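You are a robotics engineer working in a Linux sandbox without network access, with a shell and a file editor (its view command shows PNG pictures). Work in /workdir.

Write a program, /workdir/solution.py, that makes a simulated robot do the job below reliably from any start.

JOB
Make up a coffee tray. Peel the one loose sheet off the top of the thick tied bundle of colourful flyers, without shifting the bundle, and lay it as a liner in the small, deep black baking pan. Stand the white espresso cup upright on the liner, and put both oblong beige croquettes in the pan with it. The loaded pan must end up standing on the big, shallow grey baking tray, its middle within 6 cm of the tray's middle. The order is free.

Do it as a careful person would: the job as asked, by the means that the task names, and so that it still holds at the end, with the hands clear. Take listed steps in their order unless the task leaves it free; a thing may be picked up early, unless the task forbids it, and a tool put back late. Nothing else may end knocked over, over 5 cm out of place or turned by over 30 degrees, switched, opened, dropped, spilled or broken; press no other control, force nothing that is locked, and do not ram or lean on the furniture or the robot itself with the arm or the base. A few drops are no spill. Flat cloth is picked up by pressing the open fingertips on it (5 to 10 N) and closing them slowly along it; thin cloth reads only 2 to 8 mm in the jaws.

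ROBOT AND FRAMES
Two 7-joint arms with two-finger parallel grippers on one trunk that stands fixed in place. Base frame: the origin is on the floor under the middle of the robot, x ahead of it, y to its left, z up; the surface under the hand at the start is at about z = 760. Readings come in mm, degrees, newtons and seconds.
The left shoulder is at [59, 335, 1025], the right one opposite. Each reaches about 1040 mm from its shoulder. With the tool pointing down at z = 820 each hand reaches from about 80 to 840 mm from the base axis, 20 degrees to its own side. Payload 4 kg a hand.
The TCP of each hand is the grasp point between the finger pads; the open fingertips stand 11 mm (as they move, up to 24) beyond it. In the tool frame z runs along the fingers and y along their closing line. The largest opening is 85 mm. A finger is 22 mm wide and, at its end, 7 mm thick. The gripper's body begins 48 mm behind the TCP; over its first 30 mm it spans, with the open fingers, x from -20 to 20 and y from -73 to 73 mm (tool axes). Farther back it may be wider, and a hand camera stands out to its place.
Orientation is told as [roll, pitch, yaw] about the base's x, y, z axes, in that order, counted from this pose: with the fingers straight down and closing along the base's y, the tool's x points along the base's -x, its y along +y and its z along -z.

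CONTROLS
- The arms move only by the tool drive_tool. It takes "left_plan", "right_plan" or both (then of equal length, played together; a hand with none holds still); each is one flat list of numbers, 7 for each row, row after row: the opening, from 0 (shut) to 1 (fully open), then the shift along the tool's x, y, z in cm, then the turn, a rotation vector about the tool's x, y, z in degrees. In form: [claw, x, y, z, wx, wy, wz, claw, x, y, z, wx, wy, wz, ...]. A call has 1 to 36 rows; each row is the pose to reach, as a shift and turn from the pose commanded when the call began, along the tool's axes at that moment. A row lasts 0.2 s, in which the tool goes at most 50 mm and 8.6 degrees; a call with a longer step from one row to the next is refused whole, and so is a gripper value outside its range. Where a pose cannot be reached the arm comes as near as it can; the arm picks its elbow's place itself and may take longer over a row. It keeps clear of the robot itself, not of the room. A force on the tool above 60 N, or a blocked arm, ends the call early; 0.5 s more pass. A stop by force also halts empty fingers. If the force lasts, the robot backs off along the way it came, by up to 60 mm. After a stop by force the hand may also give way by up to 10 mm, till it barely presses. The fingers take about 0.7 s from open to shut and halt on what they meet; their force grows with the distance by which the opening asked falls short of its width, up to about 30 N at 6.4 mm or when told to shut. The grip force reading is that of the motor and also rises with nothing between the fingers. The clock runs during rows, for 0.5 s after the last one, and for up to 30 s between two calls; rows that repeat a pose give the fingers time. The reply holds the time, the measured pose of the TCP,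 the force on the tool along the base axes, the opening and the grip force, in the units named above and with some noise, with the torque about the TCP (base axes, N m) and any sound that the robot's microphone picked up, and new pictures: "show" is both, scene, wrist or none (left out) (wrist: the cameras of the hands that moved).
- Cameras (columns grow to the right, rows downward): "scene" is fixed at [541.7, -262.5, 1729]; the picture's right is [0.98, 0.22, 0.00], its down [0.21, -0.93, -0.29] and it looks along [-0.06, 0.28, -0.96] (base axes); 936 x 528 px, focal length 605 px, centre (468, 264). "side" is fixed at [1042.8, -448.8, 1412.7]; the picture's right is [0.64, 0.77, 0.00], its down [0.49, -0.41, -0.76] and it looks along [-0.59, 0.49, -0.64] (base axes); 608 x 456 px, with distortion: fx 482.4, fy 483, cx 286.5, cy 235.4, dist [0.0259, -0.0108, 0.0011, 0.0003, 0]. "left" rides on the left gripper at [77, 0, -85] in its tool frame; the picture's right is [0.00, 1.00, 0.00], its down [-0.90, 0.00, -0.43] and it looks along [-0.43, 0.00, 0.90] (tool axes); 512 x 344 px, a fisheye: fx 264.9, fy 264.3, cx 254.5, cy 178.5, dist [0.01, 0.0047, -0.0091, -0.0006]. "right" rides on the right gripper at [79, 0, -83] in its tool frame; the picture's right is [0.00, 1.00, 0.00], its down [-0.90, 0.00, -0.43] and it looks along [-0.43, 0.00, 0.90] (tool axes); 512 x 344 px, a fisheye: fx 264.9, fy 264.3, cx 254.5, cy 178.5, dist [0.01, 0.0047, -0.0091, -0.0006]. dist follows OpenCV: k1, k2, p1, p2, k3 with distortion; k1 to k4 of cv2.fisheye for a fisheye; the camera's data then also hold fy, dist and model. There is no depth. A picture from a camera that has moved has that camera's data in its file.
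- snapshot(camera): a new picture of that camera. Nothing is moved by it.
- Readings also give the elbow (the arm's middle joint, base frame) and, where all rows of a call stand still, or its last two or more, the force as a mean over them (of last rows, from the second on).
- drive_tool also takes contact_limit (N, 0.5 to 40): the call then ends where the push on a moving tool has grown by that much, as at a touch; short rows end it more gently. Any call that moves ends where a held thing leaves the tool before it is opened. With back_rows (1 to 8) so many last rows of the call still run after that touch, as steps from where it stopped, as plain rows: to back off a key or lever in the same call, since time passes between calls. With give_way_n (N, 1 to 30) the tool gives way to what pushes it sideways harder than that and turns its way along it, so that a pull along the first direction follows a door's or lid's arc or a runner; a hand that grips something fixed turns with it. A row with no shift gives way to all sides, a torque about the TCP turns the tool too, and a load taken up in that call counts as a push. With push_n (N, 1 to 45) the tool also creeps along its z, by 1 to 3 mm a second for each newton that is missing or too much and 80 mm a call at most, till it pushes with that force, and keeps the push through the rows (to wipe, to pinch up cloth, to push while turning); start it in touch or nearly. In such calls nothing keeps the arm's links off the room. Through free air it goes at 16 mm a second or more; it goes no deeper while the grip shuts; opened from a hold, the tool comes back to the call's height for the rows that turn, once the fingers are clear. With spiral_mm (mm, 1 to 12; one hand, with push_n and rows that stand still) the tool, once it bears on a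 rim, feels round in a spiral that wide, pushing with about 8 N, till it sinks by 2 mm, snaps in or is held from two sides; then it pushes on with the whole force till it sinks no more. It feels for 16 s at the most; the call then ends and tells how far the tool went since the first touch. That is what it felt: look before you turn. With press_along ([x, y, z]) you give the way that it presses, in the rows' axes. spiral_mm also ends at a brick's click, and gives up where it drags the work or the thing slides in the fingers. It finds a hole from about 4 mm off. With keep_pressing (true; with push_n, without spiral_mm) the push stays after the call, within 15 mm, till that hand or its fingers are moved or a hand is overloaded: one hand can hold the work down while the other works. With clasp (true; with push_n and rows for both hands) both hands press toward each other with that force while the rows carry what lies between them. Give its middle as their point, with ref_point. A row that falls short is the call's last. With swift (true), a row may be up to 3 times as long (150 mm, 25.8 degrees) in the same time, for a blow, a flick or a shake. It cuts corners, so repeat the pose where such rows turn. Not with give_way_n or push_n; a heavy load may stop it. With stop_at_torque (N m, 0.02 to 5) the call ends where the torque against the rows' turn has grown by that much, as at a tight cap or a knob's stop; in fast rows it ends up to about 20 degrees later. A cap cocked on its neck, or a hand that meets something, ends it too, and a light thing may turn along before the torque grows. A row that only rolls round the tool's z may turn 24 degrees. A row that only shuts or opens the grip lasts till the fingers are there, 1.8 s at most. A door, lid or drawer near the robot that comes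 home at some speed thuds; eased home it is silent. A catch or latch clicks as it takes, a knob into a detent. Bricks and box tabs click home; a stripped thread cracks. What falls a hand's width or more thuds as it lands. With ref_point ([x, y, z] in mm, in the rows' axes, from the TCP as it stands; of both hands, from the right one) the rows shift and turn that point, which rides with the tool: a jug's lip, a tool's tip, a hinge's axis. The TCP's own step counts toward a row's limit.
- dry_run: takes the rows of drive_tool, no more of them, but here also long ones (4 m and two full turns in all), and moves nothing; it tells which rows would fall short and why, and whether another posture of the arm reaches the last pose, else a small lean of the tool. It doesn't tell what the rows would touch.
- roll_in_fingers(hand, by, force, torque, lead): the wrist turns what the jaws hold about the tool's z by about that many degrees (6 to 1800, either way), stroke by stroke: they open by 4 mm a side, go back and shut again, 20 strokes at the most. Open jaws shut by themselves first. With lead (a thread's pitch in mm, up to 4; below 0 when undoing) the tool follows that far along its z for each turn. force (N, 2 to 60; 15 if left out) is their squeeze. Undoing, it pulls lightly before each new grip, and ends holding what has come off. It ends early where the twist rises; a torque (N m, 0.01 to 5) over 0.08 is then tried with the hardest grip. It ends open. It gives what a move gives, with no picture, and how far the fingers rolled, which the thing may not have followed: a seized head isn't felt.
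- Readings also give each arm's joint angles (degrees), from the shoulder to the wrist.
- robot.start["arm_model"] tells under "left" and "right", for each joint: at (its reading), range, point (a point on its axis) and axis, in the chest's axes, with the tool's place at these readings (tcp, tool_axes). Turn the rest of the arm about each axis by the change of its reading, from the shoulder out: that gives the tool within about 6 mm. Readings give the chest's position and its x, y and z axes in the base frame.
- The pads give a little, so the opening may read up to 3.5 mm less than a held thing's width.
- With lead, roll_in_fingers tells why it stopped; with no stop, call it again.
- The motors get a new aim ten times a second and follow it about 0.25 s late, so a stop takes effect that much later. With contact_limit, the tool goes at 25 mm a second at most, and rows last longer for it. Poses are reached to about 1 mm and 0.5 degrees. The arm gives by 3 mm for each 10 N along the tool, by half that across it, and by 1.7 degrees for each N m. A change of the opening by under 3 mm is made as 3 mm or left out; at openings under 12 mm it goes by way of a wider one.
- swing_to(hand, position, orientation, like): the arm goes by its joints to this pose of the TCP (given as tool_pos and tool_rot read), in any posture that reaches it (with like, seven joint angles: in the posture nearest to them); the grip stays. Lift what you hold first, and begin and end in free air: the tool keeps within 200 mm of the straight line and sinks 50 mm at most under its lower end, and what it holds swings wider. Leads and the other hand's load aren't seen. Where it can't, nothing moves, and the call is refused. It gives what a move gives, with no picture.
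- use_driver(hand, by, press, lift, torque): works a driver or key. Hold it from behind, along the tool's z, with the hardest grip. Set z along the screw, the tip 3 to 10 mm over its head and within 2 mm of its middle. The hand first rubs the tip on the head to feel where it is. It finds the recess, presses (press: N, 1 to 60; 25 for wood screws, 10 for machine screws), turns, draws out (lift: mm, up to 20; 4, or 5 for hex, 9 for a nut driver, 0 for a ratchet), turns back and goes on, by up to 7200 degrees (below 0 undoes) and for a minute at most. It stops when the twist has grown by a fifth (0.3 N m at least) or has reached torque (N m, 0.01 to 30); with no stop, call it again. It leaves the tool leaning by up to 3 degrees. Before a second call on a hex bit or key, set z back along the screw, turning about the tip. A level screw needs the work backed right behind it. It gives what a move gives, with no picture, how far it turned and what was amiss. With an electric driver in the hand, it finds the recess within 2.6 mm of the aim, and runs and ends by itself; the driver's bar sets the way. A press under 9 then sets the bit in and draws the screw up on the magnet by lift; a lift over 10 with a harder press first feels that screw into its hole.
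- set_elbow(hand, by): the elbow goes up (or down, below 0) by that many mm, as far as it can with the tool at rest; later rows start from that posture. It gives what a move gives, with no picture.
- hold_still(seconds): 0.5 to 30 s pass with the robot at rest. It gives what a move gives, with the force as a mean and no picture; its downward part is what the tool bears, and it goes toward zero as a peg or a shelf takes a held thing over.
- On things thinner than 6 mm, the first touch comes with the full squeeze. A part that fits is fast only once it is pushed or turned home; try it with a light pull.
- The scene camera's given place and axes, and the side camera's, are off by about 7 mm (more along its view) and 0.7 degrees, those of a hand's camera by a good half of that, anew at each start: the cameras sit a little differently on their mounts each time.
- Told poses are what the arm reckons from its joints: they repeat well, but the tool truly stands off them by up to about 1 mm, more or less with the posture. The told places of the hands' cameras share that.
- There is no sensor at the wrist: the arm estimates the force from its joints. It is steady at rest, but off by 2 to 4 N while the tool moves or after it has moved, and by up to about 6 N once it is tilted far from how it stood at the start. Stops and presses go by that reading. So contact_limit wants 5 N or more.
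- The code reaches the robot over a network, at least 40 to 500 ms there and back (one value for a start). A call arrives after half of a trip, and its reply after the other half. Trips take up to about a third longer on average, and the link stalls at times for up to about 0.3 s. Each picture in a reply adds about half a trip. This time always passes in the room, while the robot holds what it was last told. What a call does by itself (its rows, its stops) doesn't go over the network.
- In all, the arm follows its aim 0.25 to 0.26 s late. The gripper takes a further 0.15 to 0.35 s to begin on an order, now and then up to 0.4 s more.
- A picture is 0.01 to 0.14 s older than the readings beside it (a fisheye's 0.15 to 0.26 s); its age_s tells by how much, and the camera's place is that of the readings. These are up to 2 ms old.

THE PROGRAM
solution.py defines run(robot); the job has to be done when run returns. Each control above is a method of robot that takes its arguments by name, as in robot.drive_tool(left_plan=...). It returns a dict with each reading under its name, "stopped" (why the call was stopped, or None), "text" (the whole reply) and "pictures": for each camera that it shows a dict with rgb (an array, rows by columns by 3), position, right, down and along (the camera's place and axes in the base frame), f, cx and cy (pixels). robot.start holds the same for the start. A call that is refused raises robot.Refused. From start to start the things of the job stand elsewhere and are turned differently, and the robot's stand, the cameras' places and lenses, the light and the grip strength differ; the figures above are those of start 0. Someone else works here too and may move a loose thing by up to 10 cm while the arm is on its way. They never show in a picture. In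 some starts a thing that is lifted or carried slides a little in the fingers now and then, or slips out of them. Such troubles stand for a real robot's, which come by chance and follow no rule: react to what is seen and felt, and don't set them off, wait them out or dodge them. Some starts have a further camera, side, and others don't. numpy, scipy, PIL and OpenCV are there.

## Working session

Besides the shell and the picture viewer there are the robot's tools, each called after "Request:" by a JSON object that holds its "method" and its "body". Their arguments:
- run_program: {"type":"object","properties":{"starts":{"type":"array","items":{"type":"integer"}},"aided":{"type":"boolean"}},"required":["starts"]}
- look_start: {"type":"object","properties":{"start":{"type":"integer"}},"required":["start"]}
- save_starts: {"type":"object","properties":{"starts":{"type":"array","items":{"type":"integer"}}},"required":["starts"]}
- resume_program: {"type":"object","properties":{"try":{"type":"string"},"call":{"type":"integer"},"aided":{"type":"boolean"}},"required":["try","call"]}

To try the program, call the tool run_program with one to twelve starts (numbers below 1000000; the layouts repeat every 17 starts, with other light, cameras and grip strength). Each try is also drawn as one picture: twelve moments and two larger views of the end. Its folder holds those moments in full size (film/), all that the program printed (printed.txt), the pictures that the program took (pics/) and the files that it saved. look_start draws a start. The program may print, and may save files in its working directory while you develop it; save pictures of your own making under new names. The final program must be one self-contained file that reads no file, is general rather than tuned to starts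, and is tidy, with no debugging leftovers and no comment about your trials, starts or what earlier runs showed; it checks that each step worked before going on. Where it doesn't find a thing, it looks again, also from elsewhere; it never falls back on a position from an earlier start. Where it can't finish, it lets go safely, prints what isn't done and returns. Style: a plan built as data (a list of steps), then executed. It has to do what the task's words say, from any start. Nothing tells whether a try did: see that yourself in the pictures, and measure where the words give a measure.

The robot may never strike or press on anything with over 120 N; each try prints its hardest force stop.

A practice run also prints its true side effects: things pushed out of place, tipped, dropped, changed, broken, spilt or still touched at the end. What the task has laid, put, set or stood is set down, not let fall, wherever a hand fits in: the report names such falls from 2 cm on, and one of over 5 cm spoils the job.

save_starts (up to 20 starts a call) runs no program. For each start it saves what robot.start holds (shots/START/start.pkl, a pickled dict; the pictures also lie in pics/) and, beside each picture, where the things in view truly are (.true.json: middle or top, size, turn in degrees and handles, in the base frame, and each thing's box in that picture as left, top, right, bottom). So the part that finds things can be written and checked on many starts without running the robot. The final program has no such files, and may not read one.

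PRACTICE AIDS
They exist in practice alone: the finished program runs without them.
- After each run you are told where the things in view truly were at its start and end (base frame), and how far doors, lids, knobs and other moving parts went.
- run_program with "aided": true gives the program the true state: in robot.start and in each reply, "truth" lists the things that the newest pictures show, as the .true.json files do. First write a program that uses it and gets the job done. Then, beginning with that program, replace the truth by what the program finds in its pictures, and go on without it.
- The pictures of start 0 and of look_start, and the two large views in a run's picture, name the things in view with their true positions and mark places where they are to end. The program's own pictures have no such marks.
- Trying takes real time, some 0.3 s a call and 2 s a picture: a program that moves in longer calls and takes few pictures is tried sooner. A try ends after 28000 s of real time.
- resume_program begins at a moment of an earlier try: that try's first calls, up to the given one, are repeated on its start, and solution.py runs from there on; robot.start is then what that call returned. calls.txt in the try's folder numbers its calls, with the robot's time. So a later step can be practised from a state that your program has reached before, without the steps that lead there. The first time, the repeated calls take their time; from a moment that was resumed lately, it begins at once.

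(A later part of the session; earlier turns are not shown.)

```bash
cd /workdir; ls; ls runs | tail -20; cat dev/build.sh; cat dev/show.sh; wc -l src/*
```

```text
__pycache__
dev
pics
runs
shots
solution.py
src
start0
026_start58
027_start47
027_start55
027_start59
027_start60
027_start61
027_start62
027_start63
027_start64
027_start65
027_start66
027_start67
027_start68
028_start43
029_start69
029_start70
029_start71
029_start72
029_start73
029_start74
#!/bin/bash
# build.sh truth|dev|final
cd /workdir
case $1 in
 truth) cat src/00_head.py src/10_camera.py dev/truthfind.py src/30_arm.py src/40_plan.py src/50_job.py dev/tail.py > solution.py;;
 dev) cat src/*.py dev/tail.py > solution.py;;
 final) cat src/*.py > solution.py;;
esac
python3 -m py_compile solution.py && wc -l solution.py
#!/bin/bash
# show.sh run from to [width] [grep]
sed -E 's/ j \[[^]]*\]//; s/look_down_on\/look_from/ldo/; s/stopped in row [0-9]+ \([a-z]+ hand\): //; s/the force on the tool changed by as much as was asked.*/TOUCH/; s/; the commanded pose.*//; s/execute\///; s/\/play//; s/put_pan_on_tray/PAN/; s/put_croquette/CRO/; s/stand_cup/CUP/; s/lay_liner/LIN/; s/slide_sheet_over_edge/slide/; s/look_closely\/ldo/close/' /workdir/runs/$1/log.txt | awk -v a=$2 -v b=$3 '{if ($1+0>0) n=$1+0} (n>=a && n<=b)' | grep -v "look/grip\|make_way\|ldo/travel\|close/travel\|look_from/travel" | grep -E "${5:-.}" | cut -c1-${4:-200}
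  163 src/00_head.py
  142 src/10_camera.py
  212 src/20_find.py
  191 src/30_arm.py
  250 src/40_plan.py
  116 src/45_scene.py
  292 src/50_job.py
 1366 total
```

```bash
cd /workdir; cat src/50_job.py
```

```text
# ---------------------------------------------------------------- the job

class Kind(NamedTuple):
    name: str
    size: Size
    shape: Shape
    grasps: Callable
    footprint: np.ndarray
    closing: float
    held_widths: tuple
    release_opening: float


PANS = Kind("pan", PAN, PAN_SHAPE, pan_grasps, PAN_FOOTPRINT, 0, (1, 9), 22)
CUPS = Kind("cup", CUP, CUP_SHAPE, cup_grasps, CUP_FOOTPRINT, 0, (44, 57), 67)
# Closing 3 to 4 mm under its width squeezes a croquette with 10 to 15 N; shut jaws crush it.
CROQUETTES = Kind("croquette", CROQUETTE, CROQUETTE_SHAPE._replace(least_score=0.45), croquette_grasps,
                  CROQUETTE_FOOTPRINT, 20, (20, 31), 37)


class Survey(NamedTuple):
    stations: list          # camera x, y, z, yaw and lean for the left hand; the right hand mirrors them
    croquette_score: float  # a faint one will do in the end, as it is checked from nearby before it is taken


SURVEYS = [Survey([(570, 200, 1180, 180, 25), (600, 60, 1130, 90, 0), (600, 400, 1130, 270, 0)], 0.48),
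           Survey([(680, 60, 1070, 160, 30), (700, 330, 1070, 180, 30), (460, 160, 1100, 135, 10)], 0.3)]


class Job:
    def __init__(self, robot):
        readings = dict(robot.start)
        self.arms = [Arm(robot, name, readings) for name in ("left", "right")]
        self.scene = Scene()

    # ------------------------------------------------------------ looking

    def make_way_for(self, arm):
        for other in self.arms:
            if other is not arm:
                other.travel(other.rest)

    def survey(self):
        """Look over the table, and again from elsewhere if something is missing."""
        views = []
        for survey in SURVEYS:
            for arm in self.arms:
                self.make_way_for(arm)
                views += [arm.look_from([x, y * arm.side, z], yaw * arm.side, (lean, 0))
                          for x, y, z, yaw, lean in survey.stations]
            calibrate(views)
            try:
                return self.scene.read_table(views, survey.croquette_score)
            except Setback:
                if survey is SURVEYS[-1]:
                    raise

    def look_closely(self, arm, xy):
        self.make_way_for(arm)
        return [arm.look_down_on(xy, 300, turn) for turn in (-35, 35)]

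    def inspect(self, arm):
        self.scene.read_pan(self.look_closely(arm, self.scene.pan.xy))

    # ------------------------------------------------------------ pick and place

    def approach(self, kind, thing, spots, obstacles):
        """Come down to just above a thing, looking on the way and following it if it is moved."""
        others = [other for other, size in obstacles.blocks if size == kind.size]
        heights = [HOVER, kind.size.height]
        for _ in range(5):
            grasps = [grasp for arm in self.arms for grasp in kind.grasps(arm, thing)]
            transfer = best_transfer(thing, grasps, spots, obstacles, kind.release_opening)
            arm, opening = transfer.grasp.arm, transfer.grasp.opening
            self.make_way_for(arm)
            for height in heights:
                arm.travel(raised(transfer.grasp.pose, height), FULL_OPENING if height == HOVER else opening)
                seen = follow([arm.look()], kind.shape, thing, others)
                if seen is None or seen.score < 0.55 or has_moved(thing, seen, kind.shape):
                    break
                thing = seen
                transfer = transfer.starting_at(thing, kind.shape.symmetry)
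            else:
                return transfer
            # Glare or the hand's shadow can spoil a look from so near; looks from higher up decide.
            seen = sure(follow(self.look_closely(arm, thing.xy), kind.shape, thing, others), kind.name)
            if not has_moved(thing, seen, kind.shape):
                heights.remove(height)
            thing = seen
        raise Setback(f"the {kind.name} does not stay in place")

    @staticmethod
    def confirm_hold(arm, kind):
        least, most = kind.held_widths
        if not (arm.holds and least <= arm.width <= most):
            raise Setback(f"the fingers read {arm.width} mm, which is no hold on the {kind.name}")

    def pick(self, kind, grasp):
        arm = grasp.arm
        arm.travel(raised(grasp.pose, kind.size.height), grasp.opening)
        if arm.feel_to(grasp.pose, force=9):
            if arm.pose[2] - grasp.pose[2] > 10:
                raise Setback(f"the fingers met something on their way down to the {kind.name}")
            arm.go(raised(arm.pose, 2))
        if arm.grip(kind.closing, kind.closing):
            arm.grip(kind.closing, kind.closing)
        self.confirm_hold(arm, kind)

    def set_down(self, kind, arm, pose):
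        """Lower the load till it stands, and let go; a touch far too high is not its floor."""
        if arm.touch_down(raised(pose, -10)) > 10 + kind.size.height * 0.6:
            raise Setback(f"the {kind.name} met something on its way down")
        self.confirm_hold(arm, kind)
        arm.grip(kind.release_opening, kind.release_opening)
        arm.go(raised(pose, HOVER), speed=120)

    def move(self, kind, thing, spots, obstacles):
        """Carry a thing to one of the spots, or else back to where it was."""
        transfer = self.approach(kind, thing, spots, obstacles)
        arm = transfer.grasp.arm
        # The load has to clear its way even when it hangs at the very fingertips.
        lift = carrying_height(transfer, kind.footprint, obstacles, room=8 + kind.size.height / 2)
        self.pick(kind, transfer.grasp)
        try:
            arm.go(*transfer.path(lift), speed=130)
            self.confirm_hold(arm, kind)
            self.set_down(kind, arm, transfer.release)
        except Setback:
            if arm.holds:
                back = raised(transfer.grasp.pose, lift + 15)
                arm.go(raised(arm.pose, back[2] - arm.pose[2]), back, speed=130)
                self.set_down(kind, arm, transfer.grasp.pose)
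            raise
        return transfer

    def let_go(self):
        """Set down whatever is still held, and take the hands up."""
        for arm in self.arms:
            if arm.holds:
                arm.touch_down(raised(arm.pose, TABLE - arm.pose[2]))
            if arm.opening < FULL_OPENING:
                arm.grip(*[min(arm.width + 14, FULL_OPENING)] * 2)
            arm.rise()

    # ------------------------------------------------------------ the sheet

    def lining(self):
        scene = self.scene
        return best_lining(self.arms, scene.sheet, scene.bundle, scene.pan, scene.obstacles())

    @staticmethod
    def drag(arm, track, start, end):
        """Press the shut fingertips on the sheet and slide it along the track."""
        above, below, goal = track.poses([(start, 9, 0), (start, -9, 0), (end, 0, 0)])
        arm.travel(raised(above, 30), 0)
        arm.go(above)
        if not arm.feel_to(below, force=5):
            raise Setback("the fingers did not touch the sheet")
        arm.grip(0, 0, push_n=5)
        arm.go(raised(goal, arm.pose[2] - goal[2]), speed=20, push_n=5)
        arm.go(raised(arm.pose, 40))

    def slide_sheet_over_edge(self):
        scene = self.scene
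        for _ in range(5):
            arm, slide, take, _ = self.lining()
            self.make_way_for(arm)
            arm.travel(take.poses([(max(slide, 0) + 60, 150, 0)])[0], FULL_OPENING)
            views = [arm.look()]
            scene.sheet = sure(follow(views, SHEET_SHAPE, scene.sheet), "loose sheet")
            scene.bundle = sure(follow(views, BUNDLE_SHAPE, scene.bundle), "bundle")
            lining = self.lining()
            if abs(lining.slide) < 6:
                return lining
            end = OVERHANG + 12 + max(0, -lining.slide)
            self.make_way_for(lining.arm)
            self.drag(lining.arm, lining.take, end + lining.slide, end)
            scene.sheet = replace(scene.sheet, xy=scene.sheet.xy - lining.slide * unit(lining.take.way))
        raise Setback("the sheet does not slide over the edge")

    @staticmethod
    def peel(arm, take):
        """Take the overhanging end of the sheet by its faces and peel it off."""
        above, beside, under = take.poses(REACHING_UNDER)
        arm.travel(above, SHEET_OPENING)
        if arm.feel_to(beside, force=10) or arm.feel_to(under, force=10):
            arm.go(above, speed=60)
            raise Setback("the hand met something beside the bundle")
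        arm.play(take.poses(CLOSING), np.linspace(30, 0, len(CLOSING)))
        arm.grip(0, 0)
        if not arm.holds:
            arm.go(beside, above, speed=60)
            raise Setback("the fingers missed the sheet")
        arm.go(*take.poses(PEELING), speed=100)

    # ------------------------------------------------------------ steps

    def put_pan_on_tray(self):
        scene = self.scene
        scene.pan_is_set = False
        transfer = self.move(PANS, scene.pan, spots_on_tray(scene.tray), scene.obstacles(but=scene.pan))
        scene.pan_is_set = True
        scene.note_pan(transfer.start)
        scene.note_pan(transfer.goal, transfer.turn)
        self.inspect(transfer.grasp.arm)

    def lay_liner(self):
        scene = self.scene
        arm, _, take, lay = self.slide_sheet_over_edge()
        self.peel(arm, take)
        arm.go(lay.poses(TRAILING)[0], speed=150)
        scene.note_pan(follow([arm.look()], PAN_SHAPE._replace(least_score=0.6), scene.pan) or scene.pan)
        turn = wrap(scene.pan.yaw - lay.way, 180)
        lay = Track(scene.pan.xy, scene.pan.z + METAL, lay.way + turn, lay.yaw + turn)
        if not arm.holds:
            raise Setback("the sheet has slipped out")
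        arm.go(*lay.poses(TRAILING), speed=60)
        arm.grip(16, 16)
        arm.go(*lay.poses(LEAVING), speed=60)
        scene.sheet = Thing(lay.xy, scene.sheet.yaw + lay.way - take.way, lay.z)
        self.inspect(arm)

    def stand_cup(self):
        scene = self.scene
        obstacles = scene.obstacles(but=scene.cup)
        spots = spots_in_pan(scene.pan, [scene.pan.local(scene.sheet.xy) + [40, 0]], CUP_FOOTPRINT, obstacles)
        scene.cup_is_set = False
        transfer = self.move(CUPS, scene.cup, spots, obstacles)
        scene.cup, scene.cup_is_set = transfer.goal, True
        self.inspect(transfer.grasp.arm)

    def put_croquette(self):
        scene = self.scene
        croquette = scene.croquettes_left()[0]
        obstacles = scene.obstacles(but=croquette)
        spots = spots_in_pan(scene.pan, [(-35, 35), (-35, -35)], CROQUETTE_FOOTPRINT, obstacles)
        transfer = self.move(CROQUETTES, croquette, spots, obstacles)
        scene.croquettes = [transfer.goal if other is croquette else other for other in scene.croquettes]
        scene.croquette_spots.append(transfer.goal.xy)
        self.inspect(transfer.grasp.arm)


class Step(NamedTuple):
    aim: str
    act: Callable
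    is_done: Callable
    tries: int = 5


PLAN = [
    Step("put the pan on the tray", Job.put_pan_on_tray, Scene.pan_is_on_tray),
    Step("lay the loose sheet in the pan", Job.lay_liner, Scene.liner_is_in_pan),
    Step("stand the cup on the liner", Job.stand_cup, Scene.cup_is_on_liner),
    Step("put the first croquette in the pan", Job.put_croquette, Scene.one_croquette_is_in_pan),
    Step("put the second croquette in the pan", Job.put_croquette, Scene.both_croquettes_are_in_pan),
]


def execute(plan, job):
    """Work on the first step that is not done, until none is left or one has used up its tries."""
    tried = []
    job.survey()
    while step := next((step for step in plan if not step.is_done(job.scene)), None):
        if tried.count(step) == step.tries:
            return
        tried.append(step)
        try:
            step.act(job)
        except Setback as setback:
            print(f"{step.aim}: {setback}")
            job.let_go()
            job.survey()


def run(robot):
    job = Job(robot)
    try:
        for arm in job.arms:
            arm.swing(arm.rest)
        execute(PLAN, job)
    except Setback as setback:
        print("cannot go on:", setback)
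    try:
        job.let_go()
        job.make_way_for(None)
    except Setback as setback:
        print("the hands may not be clear:", setback)
    for step in PLAN:
        if job.scene.clutter is None or not step.is_done(job.scene):
            print("not done:", step.aim)
```

```bash
cd /workdir; dev/build.sh dev; cat src/00_head.py src/10_camera.py src/20_find.py
```

```text
1427 solution.py
"""Make up a coffee tray.

The pan goes onto the tray first, while it is empty. The loose sheet is then slid over the
bundle's edge, taken by its faces, peeled off and trailed into the pan. The cup and the two
croquettes follow. Everything is found with the hand cameras, looked at again just before it
is gripped, and checked after it has been set down.

Lengths are in mm and angles in degrees, in the base frame. A pose of a hand is
[x, y, z, yaw, lean x, lean y]: the TCP, the turn about the fingers (not wrapped, so that it
follows the last joint) and the way in which the fingers lean off straight down.
"""
from dataclasses import dataclass, replace
from functools import cached_property
from itertools import combinations, filterfalse, product
from typing import Callable, NamedTuple

import cv2
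import numpy as np
from scipy import ndimage
from scipy.optimize import least_squares, minimize
from scipy.spatial.transform import Rotation


# ---------------------------------------------------------------- sizes

class Size(NamedTuple):
    length: float
    width: float
    height: float
    corner: float


TABLE = 760.0
WORKSPACE = np.array([200.0, -680.0]), np.array([1060.0, 680.0])
PAN = Size(200, 170, 40, 18)
TRAY = Size(360, 260, 20, 14)
BUNDLE = Size(280, 200, 56, 2)
SHEET = Size(200, 110, 1, 0)
CUP = Size(53, 53, 50, 26.5)
CROQUETTE = Size(65, 26, 25, 12)
HANDLE_REACH = 65.0     # from the cup's axis to the end of its handle
METAL = 3.6             # wall and floor of the pan and the tray
OVERHANG = 37.0         # of the sheet, beyond the bundle's edge, when it is taken
BITE = 22.0             # how far the fingers reach onto the sheet

FULL_OPENING = 85.0
UPPER_ARM, FOREARM, WRIST_TO_TCP = 421.0, 314.0, 309.0
REACH = 722.0           # from shoulder to wrist, with some bend left in the elbow
CAMERA_ON_TOOL = np.array([78.0, 0.0, -84.0])
DOWN = np.diag([-1.0, 1.0, -1.0])
HOVER = 105.0           # above a grasp, for the last look
TRAVEL_HEIGHT = TABLE + 175


class Setback(Exception):
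    """Something did not go as intended; the step may be tried again."""


# ---------------------------------------------------------------- geometry

def unit(angle):
    return np.stack([np.cos(np.radians(angle)), np.sin(np.radians(angle))], -1)


def heading(vector):
    return np.degrees(np.arctan2(vector[..., 1], vector[..., 0]))


def wrap(angle, period=360):
    return (angle + period / 2) % period - period / 2


def turned(xy, angle):
    xy = np.asarray(xy, float)
    return xy[..., :1] * unit(angle) + xy[..., 1:2] * unit(np.add(angle, 90))


def norm(vector):
    return np.linalg.norm(vector, axis=-1)


def at_height(xy, z):
    return np.concatenate([xy, np.broadcast_to(z, xy.shape[:-1])[..., None]], -1)


@dataclass(frozen=True)
class Thing:
    """Middle, heading (long side, cup's handle or sheet's header) and height of the underside."""
    xy: np.ndarray
    yaw: float
    z: float = TABLE
    score: float = 0.0

    def world(self, local):
        return self.xy + turned(local, self.yaw)

    def local(self, xy):
        return turned(xy - self.xy, -self.yaw)

    def outside(self, xy, size):
        """Signed distance of points from this thing's outline."""
        gap = np.abs(self.local(xy)) - np.array(size[:2]) / 2 + size.corner
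        return norm(np.maximum(gap, 0)) + np.minimum(gap.max(-1), 0) - size.corner


def outline(size, spacing):
    """Points along a rounded rectangle, and their outward normals."""
    half = np.array(size[:2]) / 2 - size.corner
    points, normals = [], []
    for side in range(4):
        angle = 90 * side
        out, along = half[side % 2], half[1 - side % 2]
        count = round(2 * along / spacing)
        for k in range(count):
            points.append(turned([out + size.corner, along * (2 * (k + 0.5) / count - 1)], angle))
            normals.append(unit(angle))
        count = round(np.pi / 2 * size.corner / spacing)
        for k in range(count):
            normals.append(unit(angle + 90 * (k + 0.5) / count))
            points.append(turned([out, along], angle) + size.corner * normals[-1])
    return np.array(points), np.array(normals)


def axes(pose):
    """The tool's axes as the columns of a matrix, for one pose or for rows of poses."""
    zero = np.zeros_like(pose[..., 3])
    lean = Rotation.from_rotvec(np.stack([pose[..., 5], -pose[..., 4], zero], -1), degrees=True)
    spin = Rotation.from_rotvec(np.stack([zero, zero, pose[..., 3]], -1), degrees=True)
    return (lean * spin).as_matrix() @ DOWN


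def placed(points, poses):
    """Points given in the tool's frame, in the room."""
    return poses[..., None, :3] + points @ np.swapaxes(axes(poses), -1, -2)


def pose_with(point, on_tool, yaw, lean=(0, 0)):
    """The pose that brings a point given in the tool's frame to a point in the room."""
    pose = np.array([*point, yaw, *lean], float)
    pose[:3] -= axes(pose) @ on_tool
    return pose


def finger_length(opening):
    """How far the fingertips stand beyond the TCP; they swing on links 57.5 mm long."""
    return np.sqrt(57.5 ** 2 - (opening / 2 - 5.7) ** 2) - 33.0


def tips_at(xy, z, yaw, lean=(0, 0), opening=0.0):
    return pose_with([*xy, z], [0, 0, finger_length(opening)], yaw, lean)


def raised(pose, height):
    return pose + np.array([0, 0, height, 0, 0, 0])


def carried(pose, start, goal, turn):
    """The pose after a thing held in it has gone from start to goal and turned about its middle."""
    xy = goal + turned(pose[:2] - start, turn)
    lean = turned(pose[4:], turn)
    yaw = np.asarray(pose[3] + turn)[..., None]
    return np.concatenate([at_height(xy, pose[2]), yaw, lean], -1)



# ---------------------------------------------------------------- pictures

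def hand_parts(opening):
    """Convex pieces that cover the fingers, their links and the gripper's body, in the tool's frame."""
    half, tip = opening / 2, finger_length(opening)
    pieces = [[(11, half, tip), (11, half + 7, tip), (11, half, tip - 40), (11, half + 9, tip - 40)],
              [(19, half - 1, tip - 36), (13, half + 18, tip - 35), (13, half + 32, tip - 46),
               (19, 6, -66), (14, half / 2 + 50, -60)],
              [(22, 0, -52), (22, 60, -52), (38, 0, -72), (38, 60, -72)]]
    return [np.array([(x * front, y * side, z) for x, y, z in piece for front in (-1, 1)], float)
            for piece in pieces for side in (-1, 1)]


def beige(red, green, blue, span):
    """How far each pixel has the colour of a croquette: a little yellower than the span around it."""
    yellow = green - 0.6 * red - 0.4 * blue
    yellow -= np.nanmedian(yellow)
    warm = np.interp(green - blue, (0.1, 0.2, 0.58, 0.7), (0, 1, 1, 0)) * np.interp(red - green, (-0.05, -0.01), (0, 1))
    # Wood that is bright enough to burn out the red looks yellower too.
    levels, woods = [0.0], [0.0]
    for level in np.arange(4.6, 5.6, 0.03):
        alike = (warm > 0.5) & (np.abs(blue - level) < 0.02)
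        if alike.sum() > 1500:
            levels.append(level)
            woods.append(max(np.percentile(yellow[alike], 60), 0))
    excess = yellow - np.interp(blue, levels, woods)
    ground = ndimage.grey_opening(cv2.GaussianBlur(np.nan_to_num(excess), (0, 0), span / 16), round(span))
    share = np.interp(excess - np.maximum(ground, 0), (0.005, 0.045), (0, 1)) * np.interp(yellow, (0.15, 0.2), (1, 0)) * warm
    filled = ndimage.grey_closing(np.nan_to_num(share), round(span / 2))
    return np.float32(np.where(green > np.log(12 + 247), filled, share))


class View:
    """A picture from a hand camera, and the way from points in the room to its pixels."""

    def __init__(self, picture, arm):
        self.picture, self.arm = picture, arm
        self.pose, self.opening = arm.pose, arm.width
        self.rgb = picture["rgb"].astype(np.float32)
        self.correct(arm.camera_error)

    def correct(self, error):
        """Shift (mm) and turn (degrees) the camera, along and about its own axes, from its told place."""
        told = np.array([self.picture[key] for key in ("right", "down", "along")]).T
        self.position = self.picture["position"] + told @ error[:3]
        self.frame = told @ Rotation.from_rotvec(error[3:], degrees=True).as_matrix()

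    def pixels(self, points):
        x, y, z = np.moveaxis((points - self.position) @ self.frame, -1, 0)
        radius = np.hypot(x, y) + 1e-9
        angle = np.minimum(np.arctan2(radius, z), 1.4)
        scale = angle * np.polyval([*self.picture["dist"][::-1], 1], angle ** 2) / radius
        return np.stack([self.picture["f"] * scale * x + self.picture["cx"],
                         self.picture["fy"] * scale * y + self.picture["cy"]], -1)

    @cached_property
    def clear(self):
        """The pixels that show the room, rather than the hand or the lens's rim."""
        rows, columns = np.indices(self.rgb.shape[:2])
        hand = np.zeros(rows.shape, np.uint8)
        for part in hand_parts(self.opening):
            edges = np.concatenate([np.linspace(a, b, 5) for a, b in combinations(part, 2)])
            cv2.fillConvexPoly(hand, cv2.convexHull(self.pixels(placed(edges, self.pose)).astype(np.int32)), 1)
        angle = np.hypot(columns - self.picture["cx"], rows - self.picture["cy"]) / self.picture["f"]
        return (cv2.distanceTransform(1 - hand, cv2.DIST_L2, 3) > 7) & (angle < 1.02)

    @cached_property
    def tints(self):
        """Logarithms of colour ratios: their steps depend on neither exposure nor colour cast."""
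        logs = np.log(cv2.GaussianBlur(self.rgb, (0, 0), 0.7) + 12)
        logs[~self.clear] = np.nan
        red, green, blue = cv2.split(logs)
        span = 1.5 * CROQUETTE.width * self.picture["f"] / (self.position[2] - TABLE - CROQUETTE.height)
        return {"light": 0.3 * red + 0.5 * green + 0.2 * blue, "white": blue, "green": green - red,
                "blue": blue - red, "beige": beige(red, green, blue, span)}

    def trust(self, points):
        """How much this picture counts for things at these points: most if near and seen from above."""
        rays = self.position - points
        steepness = rays[..., 2] / norm(rays)
        return np.clip((steepness - 0.55) / 0.3, 0, 1) * np.minimum(350 / norm(rays), 2)

    def sample(self, image, points):
        """An image's values where these points appear; NaN where they are out of sight."""
        where = self.pixels(points).astype(np.float32)
        flat = where.reshape(-1, where.shape[-2], 2)
        values = cv2.remap(image, flat, None, cv2.INTER_LINEAR, borderValue=(np.nan,) * 4)
        return values.reshape(where.shape[:-1] + image.shape[2:])

    def error_effect(self, points):
        """How each part of a camera error shifts the places on a level where these points are seen."""
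        rays = points - self.position
        levers = np.eye(3)[:2] - (rays[:, :2] / rays[:, 2:])[:, :, None] * [0, 0, 1]
        return np.concatenate([levers @ self.frame, np.radians(np.cross(rays[:, None], levers) @ self.frame)], -1)


def grid(low, high, pitch):
    return np.stack(np.meshgrid(*(np.arange(a, b, pitch) for a, b in zip(low, high)), indexing="ij"), -1)


def grain(view, table):
    """The fine pattern of the table top as seen from above, and where the picture shows it well."""
    light = view.sample(view.tints["light"], table)
    sharp = np.isfinite(light) & (norm(table - view.position) < 1.5 * (view.position[2] - TABLE))
    light = np.nan_to_num(light, nan=np.nanmedian(light))
    pattern = cv2.GaussianBlur(light, (0, 0), 1.2) - cv2.GaussianBlur(light, (0, 0), 5)
    return (128 + 127 * np.tanh(pattern / 0.04)).astype(np.uint8), ndimage.minimum_filter(sharp, 31)


def calibrate(views):
    """Find how the hand cameras sit on their mounts: the table has to look alike in all pictures."""
    arms = list(dict.fromkeys(view.arm for view in views))
    table = at_height(grid(*WORKSPACE, 1.5), TABLE)
    spots = np.argwhere(np.ones(np.array(table.shape[:2]) // 14)) * 14
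    for slack in (3.0, 0.6):
        effects, shifts = [np.zeros((0, 6 * len(arms)))], [np.zeros(0)]
        for (one, first), (two, second) in combinations([(view, grain(view, table)) for view in views], 2):
            shared = spots[(first[1] & second[1])[tuple(spots.T)]]
            if len(shared) < 10:
                continue
            start = shared[:, ::-1].astype(np.float32)
            end, found, mismatch = cv2.calcOpticalFlowPyrLK(first[0], second[0], start, None, winSize=(31, 31), maxLevel=2)
            good = (found.ravel() > 0) & (mismatch.ravel() < 25)
            effect = np.zeros((good.sum(), 2, len(arms), 6))
            effect[:, :, arms.index(two.arm)] += two.error_effect(table[tuple(shared[good].T)])
            effect[:, :, arms.index(one.arm)] -= one.error_effect(table[tuple(shared[good].T)])
            effects.append(effect.reshape(-1, 6 * len(arms)))
            shifts.append(1.5 * (end - start)[good, ::-1].ravel())
        effect, shift = np.vstack(effects), np.concatenate(shifts)
        known = np.concatenate([arm.camera_error for arm in arms])
        change = np.zeros_like(known)
        stiffness = np.tile([1 / 4, 1 / 4, 1 / 5, 1 / 0.4, 1 / 0.4, 1 / 0.4], len(arms)) * 3
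        for scale in np.geomspace(3 * slack, slack, 20):
            weight = 1 / (1 + ((effect @ change + shift) / scale) ** 2)
            change = np.linalg.lstsq(np.vstack([effect * weight[:, None], np.diag(stiffness)]),
                                     -np.concatenate([shift * weight, stiffness * known]))[0]
        for arm, error in zip(arms, (known + change).reshape(-1, 6)):
            arm.camera_error = error
        for view in views:
            view.correct(view.arm.camera_error)


# ---------------------------------------------------------------- finding things by their edges

class Edge(NamedTuple):
    """Points on a thing at which a tint rises toward the inside, or runs along as a line."""
    points: np.ndarray
    normals: np.ndarray
    height: float
    tint: str
    contrast: float
    blur: float = 1.2
    is_line: bool = False
    slopes: tuple = (-np.inf, np.inf)   # it shows only to a camera this far outside it, per mm of height

    def shows_at(self, slope):
        return (slope > self.slopes[0]) & (slope <= self.slopes[1])


class Shape(NamedTuple):
    edges: list
    symmetry: float
    pitch: float        # of the first, coarse search
    least_score: float
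    plainness: Callable = lambda views, thing: 1.0


def grid_lines(xs, ys):
    """Points and normals on the lines x = xs and y = ys, midway between their crossings."""
    across = list(product(xs, np.convolve(ys, (0.5, 0.5), "valid")))
    along = list(product(np.convolve(xs, (0.5, 0.5), "valid"), ys))
    return np.array(across + along), np.array([(1.0, 0.0)] * len(across) + [(0.0, 1.0)] * len(along))


def oval(length, width, count):
    circle = unit(np.arange(count) * 360 / count)
    return circle * [length / 2, width / 2], unit(heading(circle / [length, width]))


def basin(size, spacing):
    """Dark walls: the rim of the far ones, the foot of the near ones, and the lighter floor between."""
    points, normals = outline(size, spacing)
    return [Edge(points - 2.4 * normals, normals, size.height, "light", -0.4, 2, slopes=(-np.inf, 0.05)),
            Edge(points[::2] - 2 * normals[::2], normals[::2], 5, "light", -0.4, 2.5, slopes=(0.05, np.inf)),
            Edge(points[::2] - 4.5 * normals[::2], normals[::2], 9, "light", 0.15, 2.5, slopes=(-np.inf, -0.15))]


def plain_beige(views, thing):
    """How evenly an oval is beige while its surroundings are not, unlike any pattern or round thing."""
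    inner = np.vstack([oval(52, 17, 16)[0], oval(28, 5, 8)[0]])
    outer = np.vstack([oval(80, 42, 24)[0], oval(96, 58, 16)[0]])
    total = weight = 0.0
    for view in views:
        inside, outside = (view.sample(view.tints["beige"], at_height(thing.world(points), thing.z + 12))
                           for points in (inner, outer))
        if min(np.isfinite(inside).mean(), np.isfinite(outside).mean()) > 0.4:
            trust = view.trust(np.array([*thing.xy, thing.z]))
            total += trust * max(np.nanmean(inside) - 1.5 * np.nanmean(outside), 0)
            weight += trust
    return total / max(weight, 0.1)


TOP_FLYER = Size(272, 190, 0, 0)
HEADER_POINTS, HEADER_NORMALS = outline(Size(18.5, 102, 0, 0), 9)
HANDLE_POINTS = np.array([(x, 0.0) for x in range(34, 58, 4)])

TRAY_SHAPE = Shape(basin(TRAY, 20), 180, 4, 0.55)
PAN_SHAPE = Shape(basin(PAN, 12), 180, 4, 0.3)
BUNDLE_SHAPE = Shape([Edge(*outline(TOP_FLYER, 14), BUNDLE.height, "white", 0.3, 1.5)], 180, 4, 0.35)
SHEET_SHAPE = Shape([Edge(HEADER_POINTS + [85.7, 0], HEADER_NORMALS, 0.5, "green", 0.3),
                     Edge(*grid_lines((71.5, 30, -12, -53.5, -95), (-51, -17.3, 17.3, 51)),
                          0.5, "green", 0.1, is_line=True)], 360, 2.5, 0.3)
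CUP_SHAPE = Shape([Edge(*oval(49, 49, 24), CUP.height - 1, "white", 0.25, 1.7, is_line=True),
                   Edge(*oval(44, 44, 12), CUP.height - 1, "white", -0.25),
                   Edge(HANDLE_POINTS, unit(np.full(len(HANDLE_POINTS), 90)), CUP.height - 7,
                        "white", 0.25, 4.5, is_line=True)], 360, 2.5, 0.68)
CROQUETTE_SHAPE = Shape([Edge(*oval(63, 26, 28), 12, "beige", 0.4)], 180, 2.5, 0.27, plain_beige)


def edge_maps(views, edge, plane, pitch):
    """For normals in 24 directions: how clearly the pictures show such an edge at each place."""
    normals = np.float32(unit(np.arange(0, 360, 15)))
    blur = max(0.8, edge.blur / pitch)
    total = weight = 0.0
    for view in views:
        tint = cv2.GaussianBlur(view.sample(view.tints[edge.tint], plane), (0, 0), blur)
        rise = np.array(np.gradient(tint * (-2.5 * blur / edge.contrast)))
        if edge.is_line:
            bend = np.array([np.gradient(part) for part in rise]) * (1.5 * blur)
            evidence = np.tensordot(normals[:, :, None] * normals[:, None], bend, 2)
        else:
            evidence = np.tensordot(normals, rise, 1)
        rays = np.float32(view.position - plane)
        slope = np.tensordot(normals, rays[..., :2] / rays[..., 2:], (1, 2))
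        trust = np.float32(view.trust(plane)) * np.isfinite(evidence[0])
        total += trust * edge.shows_at(slope) * np.tanh(np.nan_to_num(evidence))
        weight += trust
    return total / np.maximum(weight, 0.5)


def search(views, shape, window, z, count):
    """The places in a window at which a shape fits best, roughly."""
    margin = int(max(norm(edge.points).max() for edge in shape.edges) / shape.pitch) + 2
    plane = grid(window[0] - margin * shape.pitch, window[1] + margin * shape.pitch, shape.pitch)
    rows, columns = np.array(plane.shape[:2]) - 2 * margin
    yaws = np.linspace(0, shape.symmetry, int(np.radians(shape.symmetry) * margin / 1.8), endpoint=False)
    scores = np.zeros((len(yaws), rows, columns), np.float32)
    for edge in shape.edges:
        maps = edge_maps(views, edge, at_height(plane, z + edge.height), shape.pitch)
        for score, yaw in zip(scores, yaws):
            cells = np.round(turned(edge.points, yaw) / shape.pitch).astype(int) + margin
            for (i, j), way in zip(cells, np.round((heading(edge.normals) + yaw) / 15).astype(int)):
                score += maps[way % 24, i:i + rows, j:j + columns]
    best = scores.max(0)
    peaks = np.argwhere((best == ndimage.maximum_filter(best, 7)) & (best > 0))
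    peaks = peaks[np.argsort(-best[tuple(peaks.T)])[:count]]
    return [Thing(plane[i + margin, j + margin], yaws[scores[:, i, j].argmax()], z) for i, j in peaks]


def trace(view, edge, thing, reach):
    """For an edge's points in sight: how they move with the thing's x, y, z and yaw, how far the
    picture is trusted, how well it shows the edge just there, and where and how well it does best."""
    points = at_height(thing.world(edge.points), thing.z + edge.height)
    normals = at_height(turned(edge.normals, thing.yaw), 0.0)
    rays = view.position - points
    slope = (rays * normals).sum(1) / rays[:, 2]
    effect = np.column_stack([normals[:, :2], -slope, np.radians((turned(edge.points, 90) * edge.normals).sum(1))])
    blur = max(edge.blur, norm(rays).mean() / 260)
    span = round(2 * (reach + 2 * blur))
    offsets = np.arange(-span, span + 1) / 2
    profiles = view.sample(view.tints[edge.tint], points[:, None] + offsets[:, None] * normals[:, None])
    seen = np.isfinite(profiles).all(1) & edge.shows_at(slope)
    order = 2 if edge.is_line else 1
    response = ndimage.gaussian_filter1d(profiles[seen] - profiles[seen, span, None], 2 * blur, order=order, mode="nearest")
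    response *= -2.5 * (2 * blur) ** order / edge.contrast
    likely = np.maximum(response, 0) * np.maximum(1 - (offsets / (reach + blur)) ** 2, 0)
    peak = (likely / (likely.max(1, keepdims=True) + 1e-9)) ** 10 + 1e-9
    return (effect[seen], view.trust(points[seen]), np.tanh(response[:, span]),
            peak @ offsets / peak.sum(1), np.tanh(likely.max(1)))


def refine(views, shape, thing):
    """Settle a shape on the edges nearby, and score it by how much of it shows."""
    floor = thing.z
    for reach in (5, 3, 2, 2):
        traces = [trace(view, edge, thing, reach) for view in views for edge in shape.edges]
        effect, trust, evidence, offsets, strength = map(np.concatenate, zip(*traces))
        stiffness, change = np.diag([0.1, 0.1, 0.5, 0.01]), np.zeros(4)
        for _ in range(5):
            weight = trust * strength ** 2 / (1 + (3 * (effect @ change - offsets) / reach) ** 2)
            change = np.linalg.solve(effect.T * weight @ effect + stiffness,
                                     effect.T @ (weight * offsets) + stiffness[2] * (floor - thing.z))
        thing = Thing(thing.xy + change[:2], thing.yaw + change[3], thing.z + change[2])
    enough = 0.4 * sum(len(edge.points) for edge in shape.edges)
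    return replace(thing, z=floor, score=trust @ evidence / max(trust.sum(), enough) * shape.plainness(views, thing))


def around(xy, reach):
    return xy - reach, xy + reach


def find(views, shape, window=WORKSPACE, z=TABLE, count=5):
    """The things of this shape that the pictures show in a window, the clearest first."""
    found = []
    candidates = [refine(views, shape, thing) for thing in search(views, shape, window, z, count)]
    for thing in sorted(candidates, key=lambda t: -t.score):
        if thing.score >= shape.least_score and all(norm(thing.xy - other.xy) > 18 for other in found):
            found.append(thing)
    return found


def follow(views, shape, thing, others=(), window=None):
    """A thing that was seen before: where it was, unless it shows more clearly somewhere near."""
    stayed = refine(views, shape, thing)
    for rival in find(views, shape, window or around(thing.xy, 125), thing.z):
        if all(norm(rival.xy - other.xy) > 18 for other in others):
            if stayed.score < shape.least_score or rival.score > stayed.score + 0.18:
                return rival
    return stayed if stayed.score >= shape.least_score else None


def shows_table(view):
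    """The pixels that are smooth and of the table top's colour, which is the commonest light one."""
    colours = np.dstack([view.tints[name] for name in ("light", "green", "blue")]) / np.float32([0.5, 0.1, 0.17])
    samples = colours[view.clear][::20]
    wood = np.median(samples[samples[:, 0] > np.median(samples[:, 0])], 0)
    for _ in range(5):
        wood = np.average(samples, 0, np.exp(-8 * norm(samples - wood) ** 2))
    steep = ndimage.gaussian_gradient_magnitude(view.tints["white"], 1.0) > 0.025
    plain = ndimage.binary_opening((np.abs(colours - wood).max(-1) < 1) & ~steep, iterations=5)
    return np.where(view.clear, plain, np.nan).astype(np.float32)


class Clutter:
    """What else stands on the table: the room that the pictures show, but never as empty."""
    PITCH, TALLEST = 6.0, 84.0

    def __init__(self, views, known):
        plane = grid(*WORKSPACE, self.PITCH)
        masks = [shows_table(view) for view in views]
        filled = np.all([thing.outside(plane, size) > 14 for thing, size in known], 0)
        layers = []
        for height in np.arange(0, self.TALLEST, self.PITCH):
            level = at_height(plane, TABLE + height)
            empty = np.fmax.reduce([view.sample(mask, level) for view, mask in zip(views, masks)])
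            filled = ndimage.binary_opening(filled & (empty < 0.9), np.ones((4, 4)))
            layers.append(filled)
        self.distances = self.PITCH * ndimage.distance_transform_edt(~np.dstack(layers + [np.zeros_like(filled)] * 8))

    def distance(self, points):
        cells = (points - [*WORKSPACE[0], TABLE]) / self.PITCH
        return ndimage.map_coordinates(self.distances, np.moveaxis(cells, -1, 0), order=1, mode="nearest")
```

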